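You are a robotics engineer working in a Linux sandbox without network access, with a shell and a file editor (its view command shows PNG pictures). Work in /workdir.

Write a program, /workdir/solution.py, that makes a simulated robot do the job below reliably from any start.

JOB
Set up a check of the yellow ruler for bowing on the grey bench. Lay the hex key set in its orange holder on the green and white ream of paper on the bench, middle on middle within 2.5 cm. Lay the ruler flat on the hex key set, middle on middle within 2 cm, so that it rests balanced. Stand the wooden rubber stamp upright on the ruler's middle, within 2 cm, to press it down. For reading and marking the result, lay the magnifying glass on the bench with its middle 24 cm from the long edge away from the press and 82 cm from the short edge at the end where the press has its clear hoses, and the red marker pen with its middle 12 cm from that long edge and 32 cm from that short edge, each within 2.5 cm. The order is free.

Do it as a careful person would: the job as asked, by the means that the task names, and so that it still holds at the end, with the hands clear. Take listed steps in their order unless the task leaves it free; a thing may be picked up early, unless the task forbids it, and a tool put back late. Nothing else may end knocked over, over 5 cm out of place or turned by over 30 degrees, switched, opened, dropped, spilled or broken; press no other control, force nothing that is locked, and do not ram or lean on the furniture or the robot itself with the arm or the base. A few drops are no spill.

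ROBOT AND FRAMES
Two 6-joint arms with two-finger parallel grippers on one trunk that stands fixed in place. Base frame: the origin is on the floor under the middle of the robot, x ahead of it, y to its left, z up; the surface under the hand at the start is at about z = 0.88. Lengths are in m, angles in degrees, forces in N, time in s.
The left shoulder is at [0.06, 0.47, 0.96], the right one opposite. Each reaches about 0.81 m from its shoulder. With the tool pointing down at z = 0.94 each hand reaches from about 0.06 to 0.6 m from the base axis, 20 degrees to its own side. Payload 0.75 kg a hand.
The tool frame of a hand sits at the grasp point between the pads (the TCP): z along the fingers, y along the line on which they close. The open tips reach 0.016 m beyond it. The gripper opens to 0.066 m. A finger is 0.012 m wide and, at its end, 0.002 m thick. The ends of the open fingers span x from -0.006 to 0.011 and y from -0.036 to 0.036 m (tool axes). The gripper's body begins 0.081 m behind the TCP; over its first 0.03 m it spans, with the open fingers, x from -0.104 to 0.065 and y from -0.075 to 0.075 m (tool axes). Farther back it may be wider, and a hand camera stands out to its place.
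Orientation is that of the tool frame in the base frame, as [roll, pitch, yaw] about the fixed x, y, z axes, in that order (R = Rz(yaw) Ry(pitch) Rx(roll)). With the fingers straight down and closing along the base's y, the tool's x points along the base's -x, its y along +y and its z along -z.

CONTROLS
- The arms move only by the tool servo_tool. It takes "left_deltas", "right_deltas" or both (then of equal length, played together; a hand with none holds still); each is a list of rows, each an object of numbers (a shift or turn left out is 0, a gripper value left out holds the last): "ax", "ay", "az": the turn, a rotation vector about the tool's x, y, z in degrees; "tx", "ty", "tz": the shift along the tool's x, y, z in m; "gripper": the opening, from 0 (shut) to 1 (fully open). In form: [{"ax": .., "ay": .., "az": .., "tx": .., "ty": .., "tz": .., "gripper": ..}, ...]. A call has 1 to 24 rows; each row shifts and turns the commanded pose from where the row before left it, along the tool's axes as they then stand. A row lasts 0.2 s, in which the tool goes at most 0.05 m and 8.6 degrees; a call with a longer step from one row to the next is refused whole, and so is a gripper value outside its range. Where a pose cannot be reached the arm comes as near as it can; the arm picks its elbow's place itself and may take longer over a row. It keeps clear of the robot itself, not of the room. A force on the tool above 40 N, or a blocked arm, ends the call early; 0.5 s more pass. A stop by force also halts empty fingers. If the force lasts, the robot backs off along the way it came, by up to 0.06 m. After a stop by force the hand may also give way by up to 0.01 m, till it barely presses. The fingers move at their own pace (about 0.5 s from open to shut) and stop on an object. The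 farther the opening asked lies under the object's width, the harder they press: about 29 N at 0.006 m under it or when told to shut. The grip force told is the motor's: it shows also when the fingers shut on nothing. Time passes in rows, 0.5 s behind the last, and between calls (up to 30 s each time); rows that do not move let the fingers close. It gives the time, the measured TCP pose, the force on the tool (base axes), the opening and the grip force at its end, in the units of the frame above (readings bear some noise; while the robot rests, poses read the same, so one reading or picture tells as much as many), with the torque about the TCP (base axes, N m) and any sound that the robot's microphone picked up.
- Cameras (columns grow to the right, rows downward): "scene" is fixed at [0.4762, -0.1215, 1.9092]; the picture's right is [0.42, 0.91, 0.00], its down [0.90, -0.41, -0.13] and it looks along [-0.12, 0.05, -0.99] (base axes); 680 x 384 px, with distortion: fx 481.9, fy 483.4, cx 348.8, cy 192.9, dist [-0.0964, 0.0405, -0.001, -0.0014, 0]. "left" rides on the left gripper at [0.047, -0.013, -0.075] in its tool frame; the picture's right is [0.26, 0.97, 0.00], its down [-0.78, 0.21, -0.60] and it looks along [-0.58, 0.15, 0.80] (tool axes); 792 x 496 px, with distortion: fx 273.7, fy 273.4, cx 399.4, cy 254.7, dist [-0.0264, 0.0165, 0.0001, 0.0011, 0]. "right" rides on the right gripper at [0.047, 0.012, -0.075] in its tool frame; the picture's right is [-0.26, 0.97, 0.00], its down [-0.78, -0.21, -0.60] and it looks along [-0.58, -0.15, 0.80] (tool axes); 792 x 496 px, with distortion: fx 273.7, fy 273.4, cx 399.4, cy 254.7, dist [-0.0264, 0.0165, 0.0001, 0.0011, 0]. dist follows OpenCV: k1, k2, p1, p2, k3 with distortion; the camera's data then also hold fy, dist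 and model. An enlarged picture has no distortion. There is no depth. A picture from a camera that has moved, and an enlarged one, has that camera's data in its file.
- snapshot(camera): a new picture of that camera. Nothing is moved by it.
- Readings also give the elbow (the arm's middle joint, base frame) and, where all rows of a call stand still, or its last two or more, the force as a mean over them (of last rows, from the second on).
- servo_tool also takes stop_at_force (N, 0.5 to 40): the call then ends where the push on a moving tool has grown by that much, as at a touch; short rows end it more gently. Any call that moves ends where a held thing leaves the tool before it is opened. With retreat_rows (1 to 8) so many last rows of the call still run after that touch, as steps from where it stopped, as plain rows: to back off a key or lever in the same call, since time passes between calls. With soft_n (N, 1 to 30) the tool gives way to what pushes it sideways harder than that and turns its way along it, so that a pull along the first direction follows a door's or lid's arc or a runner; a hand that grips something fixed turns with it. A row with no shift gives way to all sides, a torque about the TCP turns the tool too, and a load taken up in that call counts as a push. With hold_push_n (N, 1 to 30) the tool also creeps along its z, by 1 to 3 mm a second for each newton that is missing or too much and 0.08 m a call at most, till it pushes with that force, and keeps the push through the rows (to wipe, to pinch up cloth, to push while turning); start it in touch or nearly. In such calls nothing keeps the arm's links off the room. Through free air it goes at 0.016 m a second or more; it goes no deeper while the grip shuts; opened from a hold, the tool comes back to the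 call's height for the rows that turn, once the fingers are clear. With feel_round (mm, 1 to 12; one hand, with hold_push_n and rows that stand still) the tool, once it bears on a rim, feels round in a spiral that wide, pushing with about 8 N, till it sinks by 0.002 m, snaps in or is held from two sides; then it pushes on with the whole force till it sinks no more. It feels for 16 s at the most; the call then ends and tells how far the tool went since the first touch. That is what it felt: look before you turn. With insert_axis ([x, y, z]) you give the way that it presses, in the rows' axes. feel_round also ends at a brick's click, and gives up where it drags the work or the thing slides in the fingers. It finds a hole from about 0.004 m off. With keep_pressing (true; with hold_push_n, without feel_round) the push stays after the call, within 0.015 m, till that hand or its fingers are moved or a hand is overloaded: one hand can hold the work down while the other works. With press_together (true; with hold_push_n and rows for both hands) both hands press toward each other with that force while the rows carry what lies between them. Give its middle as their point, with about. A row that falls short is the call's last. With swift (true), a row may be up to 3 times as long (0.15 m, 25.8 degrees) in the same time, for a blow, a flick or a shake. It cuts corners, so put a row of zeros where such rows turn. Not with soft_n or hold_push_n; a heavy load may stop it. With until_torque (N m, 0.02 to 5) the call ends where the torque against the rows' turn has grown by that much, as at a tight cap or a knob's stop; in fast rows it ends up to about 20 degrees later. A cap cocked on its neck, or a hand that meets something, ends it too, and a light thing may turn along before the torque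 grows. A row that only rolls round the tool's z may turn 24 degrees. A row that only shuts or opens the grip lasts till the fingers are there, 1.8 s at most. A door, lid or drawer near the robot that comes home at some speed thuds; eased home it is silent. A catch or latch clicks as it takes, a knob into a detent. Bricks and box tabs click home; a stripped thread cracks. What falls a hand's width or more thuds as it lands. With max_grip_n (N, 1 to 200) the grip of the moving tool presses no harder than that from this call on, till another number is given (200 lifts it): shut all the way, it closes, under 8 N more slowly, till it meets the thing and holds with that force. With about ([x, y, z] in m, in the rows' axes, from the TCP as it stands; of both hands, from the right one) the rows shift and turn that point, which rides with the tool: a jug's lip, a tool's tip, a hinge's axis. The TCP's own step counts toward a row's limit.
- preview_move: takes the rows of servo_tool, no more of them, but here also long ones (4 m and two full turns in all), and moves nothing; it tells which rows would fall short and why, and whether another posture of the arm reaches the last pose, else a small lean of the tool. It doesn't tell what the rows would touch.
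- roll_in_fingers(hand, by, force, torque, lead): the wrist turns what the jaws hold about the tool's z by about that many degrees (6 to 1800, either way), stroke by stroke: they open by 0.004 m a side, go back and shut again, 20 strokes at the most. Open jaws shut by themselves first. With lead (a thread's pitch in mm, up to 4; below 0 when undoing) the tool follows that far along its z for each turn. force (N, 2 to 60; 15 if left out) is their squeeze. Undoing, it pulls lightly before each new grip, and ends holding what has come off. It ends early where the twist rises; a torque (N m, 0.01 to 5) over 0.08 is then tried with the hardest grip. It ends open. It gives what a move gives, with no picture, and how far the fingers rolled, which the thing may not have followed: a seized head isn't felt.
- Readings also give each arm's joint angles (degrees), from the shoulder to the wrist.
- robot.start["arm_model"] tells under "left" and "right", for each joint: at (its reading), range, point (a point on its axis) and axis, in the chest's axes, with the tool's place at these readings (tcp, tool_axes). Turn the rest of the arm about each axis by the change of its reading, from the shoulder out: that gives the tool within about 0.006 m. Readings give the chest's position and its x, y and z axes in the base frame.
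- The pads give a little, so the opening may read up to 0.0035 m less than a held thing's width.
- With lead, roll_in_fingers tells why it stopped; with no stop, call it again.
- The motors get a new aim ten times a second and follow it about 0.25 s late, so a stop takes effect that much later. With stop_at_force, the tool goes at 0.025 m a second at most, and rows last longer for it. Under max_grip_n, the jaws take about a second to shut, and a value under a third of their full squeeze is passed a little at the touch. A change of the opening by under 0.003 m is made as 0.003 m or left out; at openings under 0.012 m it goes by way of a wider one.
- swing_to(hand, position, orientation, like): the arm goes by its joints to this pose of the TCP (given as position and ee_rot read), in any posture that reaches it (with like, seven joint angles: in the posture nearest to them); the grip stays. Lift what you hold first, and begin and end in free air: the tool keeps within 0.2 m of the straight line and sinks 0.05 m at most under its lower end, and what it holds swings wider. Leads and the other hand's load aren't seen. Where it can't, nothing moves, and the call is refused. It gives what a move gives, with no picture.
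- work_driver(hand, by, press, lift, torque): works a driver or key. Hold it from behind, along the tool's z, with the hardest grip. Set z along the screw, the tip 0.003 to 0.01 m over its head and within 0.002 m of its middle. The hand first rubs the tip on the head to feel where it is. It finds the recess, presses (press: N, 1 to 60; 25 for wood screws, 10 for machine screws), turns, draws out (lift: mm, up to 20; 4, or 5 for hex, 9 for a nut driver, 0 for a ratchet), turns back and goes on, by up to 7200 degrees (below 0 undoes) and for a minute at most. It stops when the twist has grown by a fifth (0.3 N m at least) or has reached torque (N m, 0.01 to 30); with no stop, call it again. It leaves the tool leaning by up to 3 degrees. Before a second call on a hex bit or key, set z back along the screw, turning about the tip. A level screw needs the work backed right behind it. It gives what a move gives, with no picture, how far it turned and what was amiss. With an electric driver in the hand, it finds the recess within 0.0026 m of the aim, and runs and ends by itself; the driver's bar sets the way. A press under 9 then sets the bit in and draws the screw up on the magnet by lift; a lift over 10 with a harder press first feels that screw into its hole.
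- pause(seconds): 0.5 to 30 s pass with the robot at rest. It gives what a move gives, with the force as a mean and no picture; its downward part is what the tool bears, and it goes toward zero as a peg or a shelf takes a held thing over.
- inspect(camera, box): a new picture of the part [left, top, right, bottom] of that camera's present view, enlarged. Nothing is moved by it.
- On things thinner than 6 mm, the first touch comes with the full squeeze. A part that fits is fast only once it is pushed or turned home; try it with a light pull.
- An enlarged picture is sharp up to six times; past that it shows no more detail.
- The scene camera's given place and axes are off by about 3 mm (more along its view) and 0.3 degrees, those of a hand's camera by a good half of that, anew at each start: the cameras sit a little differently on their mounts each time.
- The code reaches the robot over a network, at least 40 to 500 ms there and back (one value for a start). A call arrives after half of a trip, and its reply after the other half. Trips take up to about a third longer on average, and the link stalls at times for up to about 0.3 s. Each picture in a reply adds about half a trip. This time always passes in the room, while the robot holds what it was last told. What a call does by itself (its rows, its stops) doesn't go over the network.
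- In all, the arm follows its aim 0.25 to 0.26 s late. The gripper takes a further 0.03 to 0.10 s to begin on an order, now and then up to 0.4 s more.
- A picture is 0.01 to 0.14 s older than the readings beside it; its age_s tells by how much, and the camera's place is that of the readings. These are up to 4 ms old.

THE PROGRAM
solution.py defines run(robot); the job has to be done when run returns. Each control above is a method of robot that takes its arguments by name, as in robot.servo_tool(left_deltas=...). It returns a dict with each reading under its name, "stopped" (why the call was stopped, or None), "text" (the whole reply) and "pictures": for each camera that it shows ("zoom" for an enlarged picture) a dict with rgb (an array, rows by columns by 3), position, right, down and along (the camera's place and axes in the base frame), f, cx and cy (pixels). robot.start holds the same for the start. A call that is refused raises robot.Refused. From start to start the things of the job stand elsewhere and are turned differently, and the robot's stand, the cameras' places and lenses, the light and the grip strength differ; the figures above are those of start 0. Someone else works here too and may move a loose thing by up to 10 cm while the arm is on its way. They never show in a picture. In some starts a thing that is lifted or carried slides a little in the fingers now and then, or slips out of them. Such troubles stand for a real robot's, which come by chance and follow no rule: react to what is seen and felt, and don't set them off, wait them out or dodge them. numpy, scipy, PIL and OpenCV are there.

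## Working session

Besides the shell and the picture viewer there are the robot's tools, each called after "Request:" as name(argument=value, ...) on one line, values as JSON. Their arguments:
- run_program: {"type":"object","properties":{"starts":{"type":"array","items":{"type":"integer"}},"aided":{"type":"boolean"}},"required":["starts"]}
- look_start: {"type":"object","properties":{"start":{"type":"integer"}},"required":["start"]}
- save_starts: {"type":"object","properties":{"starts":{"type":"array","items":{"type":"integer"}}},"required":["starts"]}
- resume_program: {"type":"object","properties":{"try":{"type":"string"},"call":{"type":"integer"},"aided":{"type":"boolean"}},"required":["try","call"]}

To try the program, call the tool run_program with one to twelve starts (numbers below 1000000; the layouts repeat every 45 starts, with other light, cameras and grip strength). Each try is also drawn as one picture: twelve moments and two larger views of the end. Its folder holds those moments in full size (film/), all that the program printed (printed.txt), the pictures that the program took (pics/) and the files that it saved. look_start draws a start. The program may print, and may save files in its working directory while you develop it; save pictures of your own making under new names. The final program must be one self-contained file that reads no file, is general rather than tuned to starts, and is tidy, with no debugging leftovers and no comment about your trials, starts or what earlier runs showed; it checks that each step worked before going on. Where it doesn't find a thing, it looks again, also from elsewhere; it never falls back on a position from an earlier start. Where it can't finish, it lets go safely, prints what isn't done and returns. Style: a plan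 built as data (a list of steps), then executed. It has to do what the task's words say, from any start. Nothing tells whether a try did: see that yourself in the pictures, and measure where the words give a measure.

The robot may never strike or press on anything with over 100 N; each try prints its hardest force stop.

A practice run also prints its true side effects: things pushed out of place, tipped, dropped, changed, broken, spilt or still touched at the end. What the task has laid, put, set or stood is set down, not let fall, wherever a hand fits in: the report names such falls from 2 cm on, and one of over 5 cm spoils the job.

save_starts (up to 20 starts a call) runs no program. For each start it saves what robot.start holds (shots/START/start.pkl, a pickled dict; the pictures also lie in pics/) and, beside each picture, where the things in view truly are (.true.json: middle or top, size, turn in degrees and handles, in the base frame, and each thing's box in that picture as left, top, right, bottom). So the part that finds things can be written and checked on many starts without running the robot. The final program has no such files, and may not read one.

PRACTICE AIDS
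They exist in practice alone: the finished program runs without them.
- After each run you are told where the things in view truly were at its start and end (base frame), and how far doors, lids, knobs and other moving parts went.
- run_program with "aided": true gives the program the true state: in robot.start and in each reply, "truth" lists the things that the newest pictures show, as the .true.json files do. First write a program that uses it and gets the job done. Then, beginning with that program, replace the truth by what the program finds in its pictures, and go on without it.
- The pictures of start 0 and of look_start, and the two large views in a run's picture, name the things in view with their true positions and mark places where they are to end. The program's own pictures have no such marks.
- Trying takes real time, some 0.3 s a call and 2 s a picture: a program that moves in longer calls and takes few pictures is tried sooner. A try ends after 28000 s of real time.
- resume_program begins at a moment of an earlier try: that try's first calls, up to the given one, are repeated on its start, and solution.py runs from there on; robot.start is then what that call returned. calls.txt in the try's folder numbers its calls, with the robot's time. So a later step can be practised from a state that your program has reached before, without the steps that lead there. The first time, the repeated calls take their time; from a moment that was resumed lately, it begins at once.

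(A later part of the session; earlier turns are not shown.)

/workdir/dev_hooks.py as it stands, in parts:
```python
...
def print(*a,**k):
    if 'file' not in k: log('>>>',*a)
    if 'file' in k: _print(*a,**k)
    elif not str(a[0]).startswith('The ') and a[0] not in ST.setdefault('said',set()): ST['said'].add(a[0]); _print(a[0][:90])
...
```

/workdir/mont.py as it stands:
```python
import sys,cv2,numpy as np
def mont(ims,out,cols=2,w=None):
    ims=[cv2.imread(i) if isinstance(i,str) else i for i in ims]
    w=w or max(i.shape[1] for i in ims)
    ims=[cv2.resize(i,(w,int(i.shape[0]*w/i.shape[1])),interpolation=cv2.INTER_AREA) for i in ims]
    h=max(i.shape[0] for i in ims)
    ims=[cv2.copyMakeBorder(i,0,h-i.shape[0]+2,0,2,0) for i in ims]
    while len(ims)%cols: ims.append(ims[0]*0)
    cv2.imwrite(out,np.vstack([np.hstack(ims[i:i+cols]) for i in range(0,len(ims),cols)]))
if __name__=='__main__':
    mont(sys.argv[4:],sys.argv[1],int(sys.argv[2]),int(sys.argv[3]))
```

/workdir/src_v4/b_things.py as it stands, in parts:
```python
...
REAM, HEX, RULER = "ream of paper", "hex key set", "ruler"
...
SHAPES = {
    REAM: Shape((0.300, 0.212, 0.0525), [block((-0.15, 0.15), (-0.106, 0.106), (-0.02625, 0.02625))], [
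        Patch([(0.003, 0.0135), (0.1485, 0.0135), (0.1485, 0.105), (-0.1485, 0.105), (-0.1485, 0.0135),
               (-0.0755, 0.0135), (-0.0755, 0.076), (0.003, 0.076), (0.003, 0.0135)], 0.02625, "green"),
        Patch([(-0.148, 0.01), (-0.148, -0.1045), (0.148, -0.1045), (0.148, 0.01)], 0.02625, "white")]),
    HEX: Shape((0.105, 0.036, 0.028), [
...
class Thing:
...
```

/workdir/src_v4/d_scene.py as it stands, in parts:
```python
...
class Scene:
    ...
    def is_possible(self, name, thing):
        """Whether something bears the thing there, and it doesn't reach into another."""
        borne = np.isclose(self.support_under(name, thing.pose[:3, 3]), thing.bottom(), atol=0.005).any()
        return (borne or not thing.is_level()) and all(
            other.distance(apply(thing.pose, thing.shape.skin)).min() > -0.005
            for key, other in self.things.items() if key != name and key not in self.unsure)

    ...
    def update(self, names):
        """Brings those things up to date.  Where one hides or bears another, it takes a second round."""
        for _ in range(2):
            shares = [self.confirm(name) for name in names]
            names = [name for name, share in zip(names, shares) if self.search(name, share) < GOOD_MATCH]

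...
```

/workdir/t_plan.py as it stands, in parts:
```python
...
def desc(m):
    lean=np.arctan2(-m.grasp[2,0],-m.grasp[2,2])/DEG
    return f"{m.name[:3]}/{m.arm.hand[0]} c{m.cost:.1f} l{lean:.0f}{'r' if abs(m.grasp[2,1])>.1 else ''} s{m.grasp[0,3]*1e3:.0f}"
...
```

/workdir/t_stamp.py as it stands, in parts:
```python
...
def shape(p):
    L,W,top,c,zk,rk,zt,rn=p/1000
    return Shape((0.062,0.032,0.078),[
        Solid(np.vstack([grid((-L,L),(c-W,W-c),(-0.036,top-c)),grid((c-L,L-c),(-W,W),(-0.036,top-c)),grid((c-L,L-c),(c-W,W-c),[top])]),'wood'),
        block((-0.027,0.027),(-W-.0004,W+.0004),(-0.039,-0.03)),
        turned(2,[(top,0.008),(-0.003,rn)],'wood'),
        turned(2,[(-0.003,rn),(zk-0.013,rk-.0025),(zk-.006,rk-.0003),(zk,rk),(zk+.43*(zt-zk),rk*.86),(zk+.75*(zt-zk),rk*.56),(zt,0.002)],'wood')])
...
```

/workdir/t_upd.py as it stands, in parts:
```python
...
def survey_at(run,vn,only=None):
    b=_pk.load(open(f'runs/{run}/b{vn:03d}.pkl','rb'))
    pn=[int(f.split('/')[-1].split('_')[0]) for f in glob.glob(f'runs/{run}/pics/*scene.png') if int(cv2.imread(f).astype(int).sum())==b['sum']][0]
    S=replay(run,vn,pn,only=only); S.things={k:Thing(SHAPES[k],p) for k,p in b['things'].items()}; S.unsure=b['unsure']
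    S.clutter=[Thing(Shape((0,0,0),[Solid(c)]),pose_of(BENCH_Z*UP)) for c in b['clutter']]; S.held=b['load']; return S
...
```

```bash
cd /workdir; cat dev_hooks.py build.py ev.sh fr.py; sed -n '/^\[28[0-9] /,/^\[54[0-9] /p' runs/022_start100/dev.txt | cut -c1-200 | head -150
```

```text
# ---- DEV
import pickle,time,traceback
FORCE={}
np.set_printoptions(precision=1,suppress=True,linewidth=170)
LAG=[]; LOG=open('dev.txt','w'); ST=dict(n=0,t=0,truth={},calls=0); U=np.r_[[1e3]*3,[1/DEG]*3]
def log(*a): print(f"[{ST['calls']} t{ST['t']:.0f}]",*a,file=LOG,flush=True)
_print=print
def print(*a,**k):
    if 'file' not in k: log('>>>',*a)
    if 'file' in k: _print(*a,**k)
    elif not str(a[0]).startswith('The ') and a[0] not in ST.setdefault('said',set()): ST['said'].add(a[0]); _print(a[0][:90])
class Spy:
    def __init__(s,r): s.r=r; s.start=r.start
    def __getattr__(s,n):
        if n=='Refused': return s.r.Refused
        def f(**k):
            o=getattr(s.r,n)(**k); ST['calls']+=1
            if 't' in o: ST['t']=o['t']; ST['last']=o
            if n=='snapshot' and k['camera']=='scene' and ST.get('sum',0) is None: ST['sum']=int(o['pictures']['scene']['rgb'].astype(int).sum())
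            for t in o.get('truth') or []: ST['truth'][t['name']]=t
            if o.get('stopped') or 'hear' in o.get('text','') or 'sound' in o.get('text',''): log('STOP/SOUND',n,o.get('stopped'),o['text'][:300].replace('\n',' / '))
            return o
        return f
def draw(view,things):
    im=view.image[:,:,::-1].astype('u1').copy()
    for b in view.blockers:
        for s in b.shape.solids:
            a,e,_=s.outline(apply(inverse(b.pose),view.eye[None])[0])
            for p,q in zip(apply(b.pose,a),apply(b.pose,e)):
                px,ok=view.project(p+np.linspace(0,1,20)[:,None]*(q-p))
                for u in px[ok]: cv2.circle(im,tuple(u.round().astype(int)),0,(255,255,0),-1)
    for t in things:
        pts,off,_=match_outline(view,t,[o for o in things if o is not t],6)
        for u,o in zip(view.project(pts)[0],off):
            cv2.circle(im,tuple(u.round().astype(int)),1,(0,0,255) if not np.isfinite(o) else (255,0,0) if abs(o)<2.5 else (255,0,255),-1)
    return im
def save(view,things,tag):
    ST['n']+=1
    pickle.dump(dict(png=cv2.imencode('.jpg',view.image.astype('u1'),[1,97])[1],focal=view.focal,centre=view.centre,lens=view.lens,pose=view.pose,grey=view.grey,
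        blockers=[([s.corners for s in b.shape.solids],b.pose) for b in view.blockers],things=[(k,t.pose) for t in things for k,sh in SHAPES.items() if sh is t.shape],
        edges=ST['job'].scene.edges),open(f"v{ST['n']:03d}_{tag}.pkl",'wb'))
    cv2.imwrite(f"v{ST['n']:03d}_{tag}.jpg",draw(view,things),[1,80]); return ST['n']
def wrap(cls,name):
    def deco(f):
        old=getattr(cls,name); setattr(cls,name,lambda self,*a,**k:f(old,self,*a,**k))
    return deco
_fc=fit_camera
def fit_camera(view,things,spread,reach):
    p=view.pose; info,share=_fc(view,things,spread,reach); n=save(view,things,'hand')
    post=np.linalg.inv(np.linalg.inv(spread)+info)
    log(f'  look v{n} reach {reach} share {share:.2f} moved',twist_between(p,view.pose)*U,'sd',np.sqrt(np.diag(post))*U,'grey',view.grey.round()); return info,share
@wrap(Job,'look_at')
def _(old,s,arm,name):
    b=s.scene.things.get(name); v=old(s,arm,name)
    log('    shares',{k[:3]:round(float(a),2) for k,t in s.scene.things.items() if (a:=agreement(v,t,s.scene.others(k))) is not None},'target moved',(twist_between(b.pose,s.scene.things[name].pose)*U)[[0,1,5]] if b else '')
    return v
@wrap(Job,'look_at_load')
def _(old,s,view):
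    g=s.load.grasp; old(s,view); t=Thing(SHAPES[s.load.name],s.load.arm.pose@inverse(s.load.grasp))
    n=save(view,[t],'load'); log(f'    load v{n} share',agreement(view,t,[]),'change in tool axes',twist_between(inverse(g),inverse(s.load.grasp))*U,'width %.1f'%(s.load.arm.width*1e3))
@wrap(Job,'survey')
def _(old,s):
    before=dict(things={k:t.pose for k,t in s.scene.things.items()},unsure=set(s.scene.unsure),clutter=[t.shape.corners for t in s.scene.clutter],load=s.load and s.load.name); ST['sum']=None
    try: old(s)
    finally:
        pickle.dump(dict(before,sum=ST['sum']),open(f"b{ST['n']+1:03d}.pkl",'wb'))
        n=save(s.scene.view,list(s.scene.things.values()),'scene'); o=''
        for k,t in s.scene.things.items():
            o+=f' {k[:3]}:{t.pose[0,3]:.3f},{t.pose[1,3]:.3f},{t.bottom():.3f},{heading(t.pose)/DEG:.0f}'+('' if t.pose[2,2]>.9997 else 'RP'+str(Rotation.from_matrix(t.pose[:3,:3]).as_euler('xyz',degrees=True)[:2].round()))
            if k in ST['truth']: o+=str((t.pose[:3,3]-ST['truth'][k]['centre'])*1e3)
        log(f'survey v{n}',o); log('   miss',{st.name[:3]:round(1e3*float(np.linalg.norm(s.scene.things[st.name].pose[:2,3]-s.goal(st)[0]))) for st in PLAN if st.name in s.scene.things and s.is_ready(st)})
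@wrap(Job,'next_move')
def _(old,s):
    m=old(s); z=m.grasp[:3,2]
    log(f"MOVE {m.name} {m.arm.hand} cost {m.cost:.1f} {'SLIDE ' if m.slides else ''}lean {np.arctan2(-m.grasp[2,0],-m.grasp[2,2])/DEG:.0f} up {m.end[2,2]:.0f} roll {np.arcsin(m.grasp[2,1])/DEG:.0f} s {m.grasp[0,3]*1e3:.0f} to",m.end[:3,3]*1e3,f"yaw {heading(m.end)/DEG:.0f}"); return m
@wrap(Arm,'settle_at')
def _(old,s,pose,*a):
    c=ST['calls']; old(s,pose,*a); log('    settled in',ST['calls']-c,twist_between(pose,s.pose)*U,'trim',s.trim/DEG*10)
@wrap(Arm,'line_to')
def _(old,s,pose,*a):
    d=twist_between(s.pose,pose)[:3]*1e3; old(s,pose,*a); log('      line',d,'off',twist_between(pose,s.pose)*U)
@wrap(Job,'travel')
def _(old,s,arm,goal,*a):
    old(s,arm,goal,*a); log('  travelled',arm.hand,'off',twist_between(goal,arm.pose)*U,'q',(arm.joints/DEG).round())
RNG=np.random.default_rng(); DROPS={}
@wrap(Arm,'follow')
def _(old,s,path,*a):
    ld=ST['job'].load
    if ld and a and a[0]==.02 and len(path)>6 and DROPS.get(ld.name,0)<FORCE.get(ld.name,0):
        DROPS[ld.name]=DROPS.get(ld.name,0)+1; k=int(RNG.integers(3,len(path))); old(s,path[:k],*a)
        log('FORCED DROP',ld.name,k,len(path),(s.pose@inverse(ld.grasp))[:3,3]*1e3); s.grip(s.width+.006); s.grip(0); raise Trouble('dropped on purpose')
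    b=s.joints
    try: old(s,path,*a)
    finally: LAG.append(dict(hand=s.hand,before=b,path=np.array(path),after=s.joints,cmd=s.solve(s.command),way=s.way,trim=s.trim,g=s.weight_torques(s.joints),touch='zs' in ST,call=ST['calls'],width=s.width))
    if 'zs' in ST: ST['zs'].append(s.pose[:3,3]*1e3)
@wrap(Arm,'lower_till_touch')
def _(old,s,pose,deep):
    ST['zs']=[s.pose[:3,3]*1e3]
    try: return old(s,pose,deep)
    finally:
        z=np.array(ST.pop('zs'))-pose[:3,3]*1e3; log('    touch z',z[:,2],'xy',z[-1,:2])
@wrap(Arm,'grip')
def _(old,s,o):
    p=s.pose; old(s,o); log(f'    grip {o*1e3:.1f} -> {s.width*1e3:.1f} f',ST['last'][s.hand+'_grasp_force'],'moved',twist_between(p,s.pose)*U)
@wrap(Job,'check_scene')
def _(old,s,arm):
    try: old(s,arm)
    finally:
        v=s.scene.view; n=save(v,list(s.scene.things.values()),'check')
        log(f'    check v{n}',{k[:3]:round(float(a),2) for k,t in s.scene.things.items() if (a:=agreement(v,t,s.scene.others(k))) is not None})
@wrap(Arm,'measure_mount')
def _(old,s,view):
    m=old(s,view); log('    mount',(m-view.pose)[:3,3]*1e3); return m
def run(robot):
    try: ST['job']=Job(Spy(robot)); ST['job'].run()
    except Exception: log(traceback.format_exc()); raise
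    finally: pickle.dump(LAG,open('lag.pkl','wb'))
import glob,sys
s=''.join(open(f).read()+('\n' if i else '') for i,f in enumerate(sorted(glob.glob('/workdir/src/[a-z]_*.py'))))
import re
s=re.sub(r'\n{2,}(# -{10,} [a-z ]+\n)',r'\n\n\n\1',s).rstrip()+'\n'
if 'dev' in sys.argv:
    d=open('/workdir/dev_hooks.py').read()
    for a in sys.argv:
        if a.startswith('FORCE='): d=d.replace('FORCE={}',a)
        if a.startswith('MOST_TRIES='): d=d.replace('\nnp.set_print','\n'+a+'\nnp.set_print')
    s+='\n\n'+d
open('/workdir/solution.py','w').write(s); compile(s,'solution.py','exec'); print(len(s.splitlines()),'lines')
#!/bin/bash
# events of a run: ev.sh 014_start45
grep "MOVE\|Trouble\|STOP\|FORCED" runs/$1/dev.txt | sed 's/STOP\/SOUND servo_tool //; s/; the commanded.*//; s/>>> Trouble: the .* arm stopped.*//; s/  */ /g' | awk 'NF>2' | awk '{k=$0; sub(/^\[[^]]*\]/,"",k); if(k!=p) print; p=k}' | cut -c1-130
import sys,glob,cv2,numpy as np
# fr.py run tags... : montage of overlay pictures
from mont import mont
r=sys.argv[1]; ims=[cv2.imread(glob.glob(f'runs/{r}/v{int(n):03d}_*.jpg')[0]) for n in sys.argv[2:]]
ims=[cv2.resize(i,(600,int(600*i.shape[0]/i.shape[1])),interpolation=cv2.INTER_AREA) for i in ims]
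H=max(i.shape[0] for i in ims); ims=[np.pad(i,((0,H-i.shape[0]),(0,0),(0,0))) for i in ims]
while len(ims)%2: ims.append(0*ims[0])
cv2.imwrite('pics/m.jpg',np.vstack([np.hstack(ims[i:i+2]) for i in range(0,len(ims),2)]))
[281 t286] survey v47  rea:0.420,0.104,0.880,5 rul:0.399,-0.055,0.880,0 rub:0.433,-0.282,0.880,0 hex:0.419,0.103,0.932,-16 mar:0.389,0.289,0.880,-25 mag:0.505,-0.209,0.880,-85
[281 t286]    miss {'hex': 1, 'mar': 2, 'rul': 159, 'mag': 3}
[281 t286] MOVE ruler right cost 9.2 lean 0 up 1 roll 0 s 17 to [ 440.  -500.   881.5] yaw -40
[281 t286] >>> The right hand carries the ruler.
[282 t295]     grip 41.9 -> 42.3 f 0.0 moved [-0.3 -0.9 -0.9 -0.3  0.1  0. ]
[284 t302]   travelled right off [-2.3 -4.6 80.2  0.2 -0.2  0.2] q [ 51.  43.  36.  -3. 100.  52.]
[285 t302]     check v48 {'rea': 0.99, 'rul': 1.0, 'rub': 1.0, 'hex': 0.92, 'mar': 0.95, 'mag': 0.96}
[286 t302]   look v49 reach 30 share 0.98 moved [-0.7 -1.2 -0.3  0.3 -0.1  0. ] sd [1.5 1.2 1.5 0.3 0.4 0.2] grey [138. 149. 153.]
[286 t302]     shares {'rul': 0.95, 'rub': 0.98, 'mag': 1.0} target moved [-0.1  0.  -0. ]
[287 t304]   travelled right off [-1.7 -4.3 39.1 -0.1 -0.  -0.2] q [51. 43. 45. -3. 93. 52.]
[288 t304]     check v50 {'rea': 0.97, 'rul': 1.0, 'rub': 1.0, 'hex': 0.93, 'mar': 0.95, 'mag': 0.98}
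[289 t304]   look v51 reach 21 share 0.96 moved [-0.5 -0.4 -0.1  0.   0.   0. ] sd [1.3 0.8 1.2 0.3 0.4 0.2] grey [135. 147. 150.]
[289 t304]     shares {'rul': 0.97, 'rub': 0.95, 'mag': 1.0} target moved [ 0.4  0.  -0. ]
[290 t306]       line [2.7 4.6 0. ] off [ 0.1 -0.6  1.1  0.2 -0.2  0.2]
[290 t306]     settled in 1 [ 0.1 -0.6  1.1  0.2 -0.2  0.2] trim [0. 0. 0. 0. 0. 0.]
[291 t307]       line [-0.   0.1 -8.2] off [-0.5 -0.7 -0.7 -0.3  0.3  0.1]
[292 t308]       line [ 0.5  0.8 -7.5] off [-0.2 -0.4  0.1 -0.1  0.1 -0.1]
[293 t309]       line [ 0.2  0.5 -8.3] off [-0.3 -0.3  1.  -0.1  0.1 -0.1]
[294 t310]       line [ 0.3  0.4 -9.2] off [-0.6 -0.3 -1.5 -0.2  0.3  0.1]
[295 t311]       line [ 0.6  0.4 -6.7] off [ 0.1 -0.1  0.3 -0.1  0.   0.2]
[296 t312]       line [-0.1  0.2 -8.5] off [ 0.   0.1  1.  -0.2 -0.   0. ]
[297 t312]   look v52 reach 25 share 0.96 moved [ 0.3 -0.3  0.4 -0.   0.1  0. ] sd [1.6 0.7 1.1 0.3 0.4 0.2] grey [132. 142. 146.]
[297 t312]     shares {'rul': 1.0} target moved [0.7 0.  0. ]
[298 t313]       line [0.5 0.2 0. ] off [ 0.5 -1.1 -1.2 -0.3  0.1  0.1]
[300 t315]     settled in 3 [ 0.4  0.7  1.3  0.2 -0.2 -0.5] trim [ 1.3 -2.2  0.   0.3  0.3  3. ]
[301 t316]       line [-0.4 -0.7 -3.6] off [-0.1 -0.  -0.2  0.  -0.2 -0.3]
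[302 t317]       line [0.1 0.  0. ] off [ 0.1  1.   2.5  0.2 -0.1 -0.2]
[304 t318]     settled in 3 [ 0.2  0.3  1.8  0.  -0.2 -0.1] trim [ 1.  -0.8 -5.2  0.3  3.7  0.6]
[310 t324]     touch z [ 9.6  5.9 10.1  3.4  1.6  1.5  1.5] xy [ 0.1 -0.4]
[312 t326]     grip 0.0 -> 32.8 f 31.2 moved [ 0.1  0.1  0.   0.1 -0.  -0. ]
[313 t331] STOP/SOUND servo_tool stopped in row 19 (right hand): the held thing left the tool; the commanded pose is now the measured one t: 331.4 / left_position: [0.1004, 0.2799, 1.1176] / left_ee_r
[313 t331] >>> Trouble: the right arm stopped in row 19 (right hand): the held thing left the tool; the commanded pose is now the measured one.
[314 t333]     grip 46.0 -> 45.9 f 0.0 moved [0.1 0.1 0.2 0.  0.  0. ]
[315 t334]       line [ 0.  0. 13.] off [ 0.6  0.5  9.4  0.7 -1.2  0. ]
[317 t341]   travelled right off [-3.3  0.8  2.4  0.6 -0.9 -0.1] q [ 82. -29. 105.  -4. 103.  13.]
[332 t342] survey v53  rea:0.420,0.104,0.880,5 rub:0.433,-0.282,0.880,0 hex:0.419,0.103,0.932,-16 mar:0.389,0.289,0.880,-25 mag:0.505,-0.209,0.880,-85 rul:0.473,-0.191,0.880,-13
[332 t342]    miss {'hex': 1, 'mar': 2, 'rul': 299, 'mag': 3}
[332 t342] MOVE magnifying glass right cost 8.3 lean -7 up 1 roll 0 s 33 to [ 400. -500.  889.] yaw 180
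[332 t342] >>> The right hand carries the magnifying glass.
[333 t348]     grip 27.3 -> 26.9 f 0.0 moved [ 0.5 -1.2 -1.1 -0.2  0.4 -0.1]
[335 t356]   travelled right off [-0.9 -0.9 64.4 -0.1 -0.1 -0.1] q [ 31.  33.  55. -10.  95. -63.]
[336 t356]     check v54 {'rea': 0.99, 'hex': 0.93, 'mar': 0.95, 'mag': 1.0, 'rul': 1.0}
[337 t356]   look v55 reach 31 share 0.82 moved [-0.6 -0.4 -0.1 -0.   0.3  0.2] sd [1.4 0.5 0.8 0.2 0.4 0.1] grey [174. 187. 192.]
[337 t356]     shares {'rea': 0.86, 'rub': 1.0, 'mag': 0.55} target moved [ 0.  -1.3  0.3]
[338 t358]   travelled right off [-0.5 -0.5 21.8 -0.1 -0.  -0.2] q [ 31.  33.  62. -10.  87. -62.]
[339 t358]     check v56 {'rea': 0.98, 'hex': 0.91, 'mar': 0.95, 'rul': 1.0}
[340 t358]   look v57 reach 20 share 0.74 moved [-0.8 -0.3 -0.5  0.1 -0.1  0. ] sd [1.2 0.6 0.6 0.2 0.5 0.3] grey [151. 161. 165.]
[340 t358]     shares {'rub': 0.96, 'mag': 0.5} target moved [-1.6 -0.4  1.6]
[341 t360]       line [0.5 0.4 0. ] off [ 0.7  0.7  1.5  0.2 -0.2  0. ]
[343 t361]     settled in 3 [-0.  -0.8  0.8 -0.2  0.1 -0.3] trim [-0.  -0.1 -1.   0.7  0.9  0.4]
[344 t362]       line [ 0.   0.2 -7.8] off [-1.4 -0.7 -2.2  0.   0.1  0. ]
[345 t363]       line [ 1.4  0.9 -5.6] off [-0.1 -0.2  0.9  0.1 -0.2 -0.1]
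[346 t364]       line [ 0.1  0.4 -8.7] off [-0.4 -0.9  0.6  0.  -0.1 -0.3]
[347 t365]       line [ 0.4  1.1 -8.3] off [-1.9 -0.8  1.4  0.1  0.1 -0.2]
[348 t365]   look v58 reach 20 share 0.76 moved [-0.2 -0.2  0.1  0.1 -0.   0.1] sd [1.  0.6 0.8 0.3 0.5 0.3] grey [128. 138. 141.]
[348 t365]     shares {'rub': 0.74, 'mag': 0.52} target moved [ 0.3 -0.2 -0.2]
[349 t366]       line [2.3 0.8 0. ] off [-0.1 -0.4  1.7 -0.1 -0.2  0.1]
[349 t366]     settled in 1 [-0.1 -0.4  1.7 -0.1 -0.2  0.1] trim [-0.  -0.1 -1.   0.7  0.9  0.4]
[350 t367]       line [ 0.   0.1 -6.4] off [ 0.5  0.2  0.2  0.2 -0.2 -0.1]
[351 t368]       line [-0.5 -0.1 -6.6] off [ 0.6  0.3  0.7  0.  -0.2 -0.1]
[352 t369]       line [-0.6 -0.2 -7.1] off [-0.   0.7  1.6  0.2 -0.2  0.1]
[353 t370]       line [ 0.  -0.7  0. ] off [1.2 1.1 1.2 0.1 0.  0. ]
[355 t372]     settled in 3 [-0.3 -0.8  0.5 -0.2 -0.1 -0.3] trim [-0.3 -3.3  3.9 -0.1 -0.7  1.2]
[362 t379]     touch z [10.1  7.9  7.8  4.   4.4  0.5  0.6  0.5] xy [-0.2 -0.4]
[364 t381]     grip 0.0 -> 22.3 f 30.9 moved [-0.2  0.4  0.3  0.  -0.1 -0.1]
[364 t381] >>> Trouble: the magnifying glass is not in the right hand as it should be.
[365 t382]     grip 29.2 -> 29.2 f 0.0 moved [-1.1 -0.2  0.5 -0.1  0.2 -0.1]
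[366 t383]       line [ 0.  0. 28.] off [-0.7 -0.1 -0.2  0.1  0.   0.2]
[368 t392]   travelled right off [ 1.   0.3 -0.5 -0.3  0.1 -0.1] q [ 79. -29. 106.  -3. 103.  11.]
[396 t393] survey v59  rea:0.420,0.104,0.880,5 rub:0.433,-0.282,0.880,0 hex:0.419,0.103,0.932,-16 mar:0.389,0.289,0.880,-25 mag:0.505,-0.209,0.880,-85 rul:0.473,-0.191,0.880,-13
[396 t393]    miss {'hex': 1, 'mar': 2, 'rul': 299, 'mag': 3}
[396 t393] MOVE magnifying glass right cost 8.4 lean 7 up 1 roll 0 s 37 to [ 440. -500.  889.] yaw 0
[396 t393] >>> The right hand carries the magnifying glass.
[397 t404]     grip 27.9 -> 29.2 f 0.2 moved [-0.5 -1.5 -0.7 -0.2  0.1  0. ]
[399 t411]   travelled right off [-2.6 -0.1 65.8 -0.1 -0.1  0.1] q [ 31.  33.  55.  -9.  96. 117.]
[400 t411]     check v60 {'rea': 0.99, 'hex': 0.92, 'mar': 0.95, 'mag': 0.92, 'rul': 1.0}
[401 t411]   look v61 reach 27 share 0.81 moved [ 0.9  0.3 -1.2  0.  -0.   0. ] sd [1.6 1.7 1.6 0.6 0.5 0.2] grey [158. 171. 175.]
[401 t411]     shares {'rub': 0.88, 'mag': 0.55, 'rul': 1.0} target moved [-0.  -0.2  0.1]
[402 t413]   travelled right off [-1.6  0.3 21.  -0.1 -0.2 -0.2] q [ 31.  33.  62. -10.  87. 118.]
[403 t413]     check v62 {'rea': 0.98, 'hex': 0.92, 'mar': 0.95, 'mag': 0.96, 'rul': 1.0}
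[404 t413]   look v63 reach 24 share 0.71 moved [-0.4  1.9  0.2 -0.1  0.   0.4] sd [1.2 1.3 1.7 0.6 0.5 0.2] grey [156. 167. 171.]
[404 t413]     shares {'mag': 0.48, 'rul': 1.0} target moved [-0.1  1.   0.2]
[405 t414]       line [ 1.8 -1.   0. ] off [-1.4 -0.2 -0.7 -0.1  0.1 -0.1]
[406 t415]     settled in 2 [-0.4  0.3  0.6  0.1 -0.2 -0.1] trim [-0.5  1.3 -3.2  0.2  1.  -1.6]
[407 t416]       line [ 0.1 -0.1 -7.7] off [ 0.5  0.2  0.2  0.1 -0.3  0. ]
[408 t417]       line [-0.3 -0.3 -8. ] off [-0.4 -0.1  0.2  0.2 -0.3 -0.1]
[409 t418]       line [ 0.5  0.1 -7.9] off [-0.6 -0.3 -0.6 -0.   0.1 -0.1]
[410 t419]       line [ 0.7  0.2 -7.1] off [ 0.4  0.4  0.8  0.1 -0.2  0.2]
[411 t419]   look v64 reach 24 share 0.50 moved [-0.2  0.8 -0.  -0.1 -0.   0. ] sd [1.  1.2 1.5 0.6 0.5 0.3] grey [142. 154. 157.]
[411 t419]     shares {'mag': 0.44, 'rul': 0.89} target moved [ 0.1  0.3 -0.1]
[412 t420]       line [-0.2 -0.9  0. ] off [ 0.3  0.8  0.1  0.  -0.1  0.2]
[412 t420]     settled in 1 [ 0.3  0.8  0.1  0.  -0.1  0.2] trim [-0.5  1.3 -3.2  0.2  1.  -1.6]
[413 t421]       line [-0.2 -0.4 -8.5] off [ 0.5  0.5  1.6  0.1 -0.2 -0. ]
[414 t422]       line [ -0.7  -0.9 -10.1] off [ 1.6  1.3  1.6  0.2 -0.3 -0.1]
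[415 t423]       line [-1.6 -1.3  0. ] off [-0.   0.2  0.2 -0.1  0.1  0.1]
[415 t423]     settled in 1 [-0.   0.2  0.2 -0.1  0.1  0.1] trim [-0.5  1.3 -3.2  0.2  1.  -1.6]
[422 t430]     touch z [ 9.8 10.1  5.1  5.6  2.5  0.5  0.5  0.4] xy [0.7 0.1]
[424 t432]     grip 0.0 -> 21.1 f 31.2 moved [0.1 0.  0.4 0.  0.  0. ]
[424 t432] >>> Trouble: the magnifying glass is not in the right hand as it should be.
[425 t434]     grip 29.8 -> 30.1 f 0.1 moved [ 0.2  0.3  0.3  0.  -0.1 -0.1]
[426 t435]       line [ 0.  0. 28.] off [-0.3  0.5  0.2 -0.1 -0.1  0. ]
[428 t444]   travelled right off [-0.1  1.5 -0.2 -0.  -0.1 -0.4] q [ 80. -29. 105.  -3. 103.  12.]
[456 t444] survey v65  rea:0.420,0.104,0.880,5 rub:0.433,-0.282,0.880,0 hex:0.419,0.103,0.932,-16 mar:0.389,0.289,0.880,-25 mag:0.506,-0.208,0.880,-85 rul:0.473,-0.191,0.880,-13
[456 t444]    miss {'hex': 1, 'mar': 2, 'rul': 299, 'mag': 2}
[456 t444] MOVE magnifying glass right cost 10.2 lean -22 up 1 roll 0 s 31 to [ 400. -450.  889.] yaw 180
[456 t444] >>> The right hand carries the magnifying glass.
[457 t455]     grip 26.7 -> 27.0 f 0.1 moved [-0.  -1.4 -0.6 -0.1  0.1 -0.1]
[459 t462]   travelled right off [-2.5  0.2 65.4  0.1  0.   0.1] q [ 36.  40.  45. -23. 105. -61.]
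[460 t462]     check v66 {'rea': 0.99, 'hex': 0.92, 'mar': 0.95, 'rul': 1.0}
[461 t462]   look v67 reach 23 share 0.84 moved [-0.6 -0.6  0.   0.2 -0.   0. ] sd [1.7 1.2 0.7 0.3 0.5 0.3] grey [168. 180. 185.]
[461 t462]     shares {'rub': 1.0, 'mag': 0.76} target moved [ 0.1 -0.1  0.2]
[462 t465]   travelled right off [-0.3  0.1 24.3  0.4 -0.4  0.1] q [ 36.  40.  53. -22.  98. -59.]
[463 t465]     check v68 {'rea': 0.99, 'hex': 0.91, 'mar': 0.95, 'rul': 1.0}
[464 t465]   look v69 reach 20 share 0.79 moved [-0.7 -0.3 -0.1  0.1 -0.1 -0.1] sd [1.3 0.8 0.6 0.2 0.5 0.2] grey [163. 175. 179.]
[464 t465]     shares {'rub': 0.77, 'mag': 0.74} target moved [ 0.   0.4 -0. ]
[465 t466]       line [0.8 0.4 0. ] off [ 0.6 -0.2  0.6  0.  -0.2  0.1]
[465 t466]     settled in 1 [ 0.6 -0.2  0.6  0.  -0.2  0.1] trim [0. 0. 0. 0. 0. 0.]
[466 t467]       line [-0.1  0.  -8.5] off [ 0.7  0.   0.1  0.  -0.2 -0.1]
[467 t468]       line [-0.9  0.  -8.5] off [ 0.7 -0.7  1.8 -0.1 -0.3 -0.2]
[468 t469]       line [ -0.9   0.7 -10.3] off [ 0.2 -0.2  2.2  0.1 -0.2 -0.1]
[469 t470]       line [ -0.4   0.3 -10.6] off [ 0.4 -0.1  2.8  0.1 -0.2  0.1]
[470 t470]   look v70 reach 20 share 0.79 moved [-0.5  0.   0.1  0.1 -0.  -0.1] sd [1.  0.7 0.6 0.3 0.5 0.2] grey [129. 138. 142.]
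[470 t470]     shares {'rub': 0.87, 'mag': 0.75} target moved [-1.4 -0.1  1.4]
[471 t471]       line [-0.6 -0.1  0. ] off [ 0.7 -0.1  0.8 -0.2  0.1 -0.1]
[471 t471]     settled in 1 [ 0.7 -0.1  0.8 -0.2  0.1 -0.1] trim [0. 0. 0. 0. 0. 0.]
[472 t472]       line [-0.2  0.  -6.6] off [ 0.6  0.3  0.4 -0.1 -0.1 -0.2]
[473 t473]       line [-0.8 -0.3 -7. ] off [ 1.   0.4  0.9 -0.1 -0.2 -0.2]
[474 t474]       line [-1.2 -0.3 -7.5] off [ 0.6 -0.  -0.2 -0.3 -0.1 -0.3]
[475 t475]       line [-0.6  0.   0. ] off [-0.  -0.8 -0.9 -0.3  0.1 -0. ]
[475 t475]     settled in 1 [-0.  -0.8 -0.9 -0.3  0.1 -0. ] trim [0. 0. 0. 0. 0. 0.]
[480 t480]     touch z [6.9 6.9 6.6 6.  5.8 5.5] xy [ 2.1 -0.3]
[482 t482]     grip 0.0 -> 20.4 f 31.7 moved [ 0.7  0.6  3.4  0.  -0.1  0.1]
[483 t484] STOP/SOUND servo_tool stopped in row 4 (right hand): the held thing left the tool; the commanded pose is now the measured one t: 483.8 / left_position: [0.1004, 0.2798, 1.1175] / left_ee_ro
[483 t484] >>> Trouble: the right arm stopped in row 4 (right hand): the held thing left the tool; the commanded pose is now the measured one.
[484 t485]     grip 30.0 -> 29.9 f 0.1 moved [-0.1 -0.  -0.  -0.   0.  -0. ]
[485 t487]       line [ 0.  0. 28.] off [ 0.8  0.2 10.9  0.7 -1.1 -0. ]
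[487 t494]   travelled right off [-3.7 -2.2  2.2  0.8 -1.4  0. ] q [ 82. -30. 106.  -4. 103.  13.]
[515 t495] survey v71  rea:0.420,0.104,0.880,5 rub:0.433,-0.282,0.880,0 hex:0.419,0.103,0.932,-16 mar:0.389,0.289,0.880,-25 rul:0.471,-0.192,0.880,-13 mag:0.513,-0.210,0.880,-82
[515 t495]    miss {'hex': 1, 'mar': 2, 'rul': 299, 'mag': 5}
[515 t495] MOVE magnifying glass right cost 10.0 SLIDE lean 0 up 1 roll 0 s 8 to [ 494.8 -234.   889. ] yaw -82
[515 t495] >>> The right hand slides the magnifying glass.
[516 t506]     grip 0.0 -> 0.0 f 24.6 moved [-0.1 -1.1 -1.2 -0.5  0.3 -0.1]
[518 t513]   travelled right off [-1.2  1.4 62.6 -0.1 -0.2  0.1] q [31. 36. 49. -3. 94. 32.]
[519 t513]     check v72 {'rea': 0.99, 'hex': 0.92, 'mar': 0.95, 'rul': 1.0, 'mag': 1.0}
[520 t513]   look v73 reach 22 share 0.69 moved [ 0.3 -0.1  0.1  0.1  0.  -0.2] sd [1.2 1.5 0.6 0.4 0.4 0.2] grey [155. 167. 170.]
[520 t513]     shares {'rub': 1.0, 'rul': 0.0, 'mag': 0.65} target moved [ 0.  -0.1  0.4]
[521 t516]   travelled right off [-0.2 -1.1  3.9  0.   0.1 -0.1] q [30. 36. 60. -3. 84. 31.]
[522 t516]     check v74 {'rea': 0.97, 'hex': 0.91, 'mar': 0.95, 'rul': 1.0, 'mag': 1.0}
[523 t516]   look v75 reach 22 share 0.67 moved [-0.5  0.3 -0.1 -0.  -0.   0. ] sd [1.  1.3 0.6 0.4 0.4 0.3] grey [149. 160. 163.]
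[523 t516]     shares {'rub': 1.0, 'mag': 0.43} target moved [ 0.1  0.1 -0.2]
```

```bash
cd /workdir; python3 fr.py 022_start100 53 55 58 69 70 75
```

```text
(no output)
```

View /workdir/pics/m.jpg

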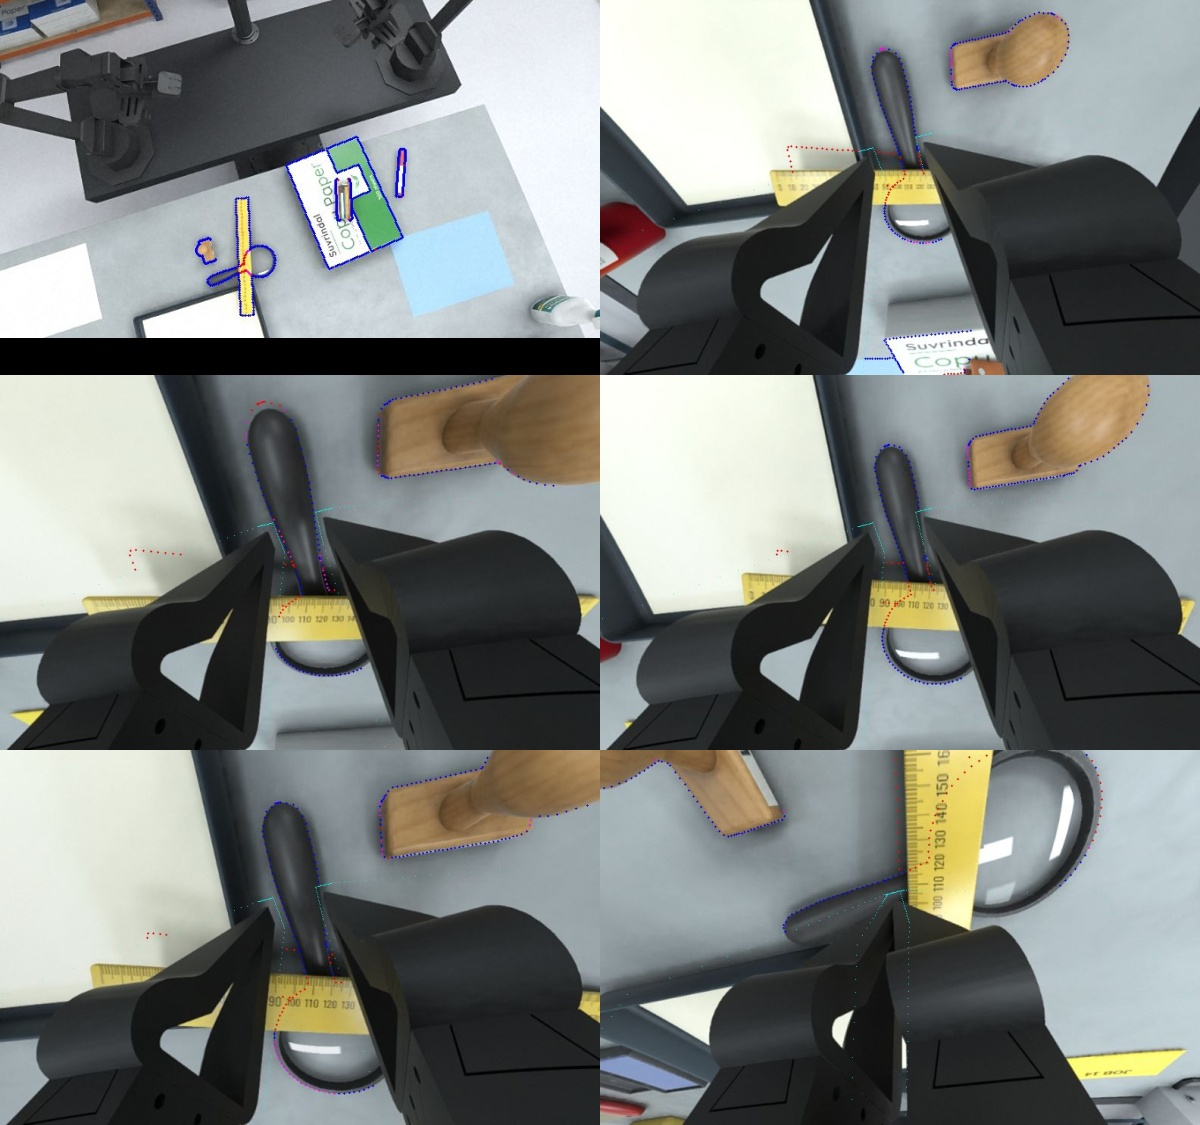

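```bash
cd /workdir; cat t_upd.py ed.py; python3 t_upd.py 022_start100:v53 rul
```

```text
from t_tip import *
import re
def pic_of(run,call):
    """number of the scene picture of the survey that ended at that call"""
    c=[l.split() for l in open(f'runs/{run}/calls.txt')]; 
    return c
def replay(run,vn,pn,set_=None,only=None):
    S=scene_at(run,vn,pn); r=S.refine
    def refine(n,p):
        s,t=r(n,p)
        if n in (only or SHAPES): print('   ',n[:3],desc(Thing(SHAPES[n],p)),'->',round(s,2),desc(t),int(S.last.focal[0]))
        return s,t
    S.refine=refine
    for k,p in (set_ or {}).items(): S.things[k]=Thing(SHAPES[k],p); S.unsure.add(k)
    return S
def survey_at(run,vn,only=None):
    b=_pk.load(open(f'runs/{run}/b{vn:03d}.pkl','rb'))
    pn=[int(f.split('/')[-1].split('_')[0]) for f in glob.glob(f'runs/{run}/pics/*scene.png') if int(cv2.imread(f).astype(int).sum())==b['sum']][0]
    S=replay(run,vn,pn,only=only); S.things={k:Thing(SHAPES[k],p) for k,p in b['things'].items()}; S.unsure=b['unsure']
    S.clutter=[Thing(Shape((0,0,0),[Solid(c)]),pose_of(BENCH_Z*UP)) for c in b['clutter']]; S.held=b['load']; return S
import pickle as _pk
if __name__=='__main__':
    run,vn=sys.argv[1].split(':'); only=[k for k in SHAPES if any(k.startswith(a) for a in sys.argv[2:])]
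    S=survey_at(run,int(vn),only); S.update([k for k in SHAPES if k!=S.held])
    for k,t in S.things.items(): print(k[:3],desc(t))
    if only and only[0] in S.things: t=S.things[only[0]]; cv2.imwrite('pics/m.jpg',cv2.resize(draw(S.zoom(apply(t.pose,t.shape.corners)),list(S.things.values()),8,2),None,fx=.75,fy=.75,interpolation=cv2.INTER_AREA))
def sub(path,old,new,count=1):
    s=open(path).read(); assert s.count(old)>=1,(path,old); open(path,'w').write(s.replace(old,new,count))
def between(path,start,end,new):
    s=open(path).read(); i=s.index(start); j=s.index(end,i) if end else len(s); open(path,'w').write(s[:i]+new+s[j:])
G,T,V,S,A,P,J=['src/'+n+'.py' for n in ('a_geometry','b_things','c_vision','d_scene','e_arm','f_planner','g_job')]Traceback (most recent call last):
  File "/workdir/t_upd.py", line 24, in <module>
    S=survey_at(run,int(vn),only); S.update([k for k in SHAPES if k!=S.held])
                    ~~~^^^^
ValueError: invalid literal for int() with base 10: 'v53'
```

```bash
cd /workdir; python3 t_upd.py 022_start100:53 rul; cat t_tip.py | head -50; cat lib.py | head -30
```

```text
    rul [ 483. -213.  882.] rpy [  0.   0. -14.] -> 1.0 [ 473. -191.  882.] rpy [  0.   0. -13.] 978
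rea [420. 104. 906.] rpy [0. 0. 5.]
rub [ 433. -282.  919.] rpy [0. 0. 0.]
hex [419. 103. 946.] rpy [  0.   0. -16.]
mar [389. 289. 889.] rpy [  0.   0. -25.]
mag [ 505. -209.  889.] rpy [  0.   0. -85.]
rul [ 473. -191.  882.] rpy [  0.   0. -13.]
from lib import *
import sys,time
# t_tip.py run scene_pic_no name : re-search one thing using the saved zooms after that scene picture
def scene_at(run,vn,pn):
    class F:
        zs=[load_pic(f) for f in sorted(glob.glob(f'runs/{run}/pics/*zoom.png')) if pn<int(f.split('/')[-1].split('_')[0])<pn+25]
    S=Scene(None); v,S.things,S.edges=load_view(run,vn); S.take_view(View(load_pic(f'runs/{run}/pics/{pn:03d}_scene.png')),'scene')
    def zoom(points):
        best=(0,S.view)
        for z in F.zs:
            zv=View(z); zv.grey=S.view.grey
            if zv.project(points)[1].all() and zv.focal[0]>best[0]:
                (near,a),(far,b)=zv.project(MAP[::2,::2]),S.view.project(MAP[::2,::2]); zv.grey=S.view.grey*np.median((zv.colours(near)+1)[a&b]/(S.view.colours(far)+1)[a&b],0); best=(zv.focal[0],zv)
        S.last=best[1]; return best[1]
    S.zoom=zoom; return S
def desc(t): return f"{(t.pose[:3,3]*1e3).round()} rpy {Rotation.from_matrix(t.pose[:3,:3]).as_euler('xyz',degrees=True).round()}" if t else 'None'
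if __name__=='__main__':
    from mont import mont
    ims=[]
    for a in sys.argv[1:]:
        run,vn,pn,name=a.split(','); name=[k for k in SHAPES if k.startswith(name)][0]
        S=scene_at(run,int(vn),int(pn)); old=S.things.pop(name,None); r=S.refine
        def refine(n,p):
            s,t=r(n,p); print('   ',desc(Thing(SHAPES[n],p)),'->',round(s,2),desc(t),int(S.last.focal[0])); return s,t
        S.refine=refine; t0=time.time(); S.search(name); t=S.things.get(name); print(a,'old',desc(old),'new',desc(t),round(time.time()-t0,1))
        if t:
            v=S.zoom(apply(t.pose,t.shape.corners)); im=draw(v,list(S.things.values())); 
            if v is S.view: c=v.project(t.pose[:3,3])[0].astype(int); im=draw(v,list(S.things.values()),scale=3)[max(0,3*c[1]-190):3*c[1]+190,max(0,3*c[0]-300):3*c[0]+300]
            ims.append(cv2.resize(im,(600,380)))
    while len(ims)%2: ims.append(0*ims[0])
    cv2.imwrite('pics/m.jpg',np.vstack([np.hstack(ims[i:i+2]) for i in range(0,len(ims),2)]))
import glob
for _f in sorted(glob.glob('/workdir/'+__import__('os').environ.get('SRC','src')+'/[a-z]_*.py')): exec(compile(open(_f).read(),_f,'exec'))
np.set_printoptions(precision=3,suppress=True,linewidth=170)
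def draw(view,things,reach=4,scale=1):
    im=cv2.resize(view.image[:,:,::-1].astype('u1'),None,fx=scale,fy=scale,interpolation=cv2.INTER_CUBIC)
    for b in view.blockers:
        for s in b.shape.solids:
            a,e,_=s.outline(apply(inverse(b.pose),view.eye[None])[0])
            for p,q in zip(apply(b.pose,a),apply(b.pose,e)):
                px,ok=view.project(p+np.linspace(0,1,30)[:,None]*(q-p))
                for u in px[ok]: cv2.circle(im,tuple(((u+.5)*scale-.5).round().astype(int)),0,(255,255,0),-1)
    for t in things:
        pts,off,_=match_outline(view,t,[o for o in things if o is not t],reach)
        for u,o in zip(view.project(pts)[0],off):
            cv2.circle(im,tuple(((u+.5)*scale-.5).round().astype(int)),1,(0,0,255) if not np.isfinite(o) else (255,0,0) if abs(o)<2 else (255,0,255),-1)
    return im
def true_things(truth):
    out={}
    for t in truth:
        if t['name'] in SHAPES: out[t['name']]=Thing(SHAPES[t['name']],SHAPES[t['name']].lying_at(t['centre'][0],t['centre'][1],(t['yaw']-180)*DEG))
    return out
def tcp_of(r,h): return pose_of(r[h+'_position'],Rotation.from_euler('xyz',r[h+'_ee_rot'],degrees=True).as_matrix())
import pickle as _pk
def load_view(run,n):
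    d=_pk.load(open(glob.glob(f'/workdir/runs/{run}/v{n:03d}_*.pkl')[0],'rb'))
    v=View.__new__(View); v.image=cv2.imdecode(d['png'],1).astype(np.float32); v.focal,v.centre,v.lens,v.pose,v.grey=(d[k] for k in('focal','centre','lens','pose','grey'))
    v.size=np.array(v.image.shape[1::-1]); v.blockers=[Thing(Shape((0,0,0),[Solid(c) for c in cs]),p) for cs,p in d['blockers']]
    return v,{k:Thing(SHAPES[k],p) for k,p in d['things']},d['edges']
def load_pic(path):
    import json
```

```bash
cd /workdir; cat > t_x.py <<'E'
from t_upd import *
S=survey_at('022_start100',53,[RULER])
t0=S.tipped
def tipped(n,p):
    r=t0(n,p)
    if n==RULER: print('      tipped',desc(Thing(SHAPES[n],p)),'->',desc(r))
    return r
S.tipped=tipped
f0=fit_thing
def fit_thing(view,thing,*a):
    s=f0(view,thing,*a)
    if thing.shape is SHAPES[RULER]: print('      fit',round(s,2),desc(thing), S.is_possible(RULER,thing))
    return s
import lib
lib.fit_thing=fit_thing
S.update(list(SHAPES))
for c in S.clutter: print(c.shape.corners)
E
python3 t_x.py
```

```text
      fit 1.0 [ 473. -191.  882.] rpy [  0.   0. -13.] True
      tipped [ 476. -186.  920.] rpy [  0.   0. -13.] -> [ 475. -188.  903.] rpy [ -0.  -8. -13.]
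      fit 1.0 [ 471. -187.  903.] rpy [ -0.  -8. -12.] True
      tipped [ 471. -187.  903.] rpy [ -0.  -8. -12.] -> [ 471. -187.  903.] rpy [  2.  -8. -12.]
      fit 1.0 [ 471. -187.  903.] rpy [  2.  -8. -12.] True
      tipped [ 471. -187.  903.] rpy [  2.  -8. -12.] -> [ 471. -187.  903.] rpy [ -0.  -8. -12.]
      fit 1.0 [ 471. -188.  901.] rpy [  1.  -9. -12.] True
    rul [ 483. -213.  882.] rpy [  0.   0. -14.] -> 1.0 [ 473. -191.  882.] rpy [  0.   0. -13.] 978
[[ 0.693 -0.19   0.   ]
 [ 0.595 -0.515  0.   ]
 [ 0.588 -0.523  0.   ]
 [ 0.548 -0.52   0.   ]
 [ 0.543 -0.488  0.   ]
 [ 0.545 -0.198  0.   ]
 [ 0.55  -0.19   0.   ]
 [ 0.693 -0.19   0.032]
 [ 0.595 -0.515  0.032]
 [ 0.588 -0.523  0.032]
 [ 0.548 -0.52   0.032]
 [ 0.543 -0.488  0.032]
 [ 0.545 -0.198  0.032]
 [ 0.55  -0.19   0.032]]
```

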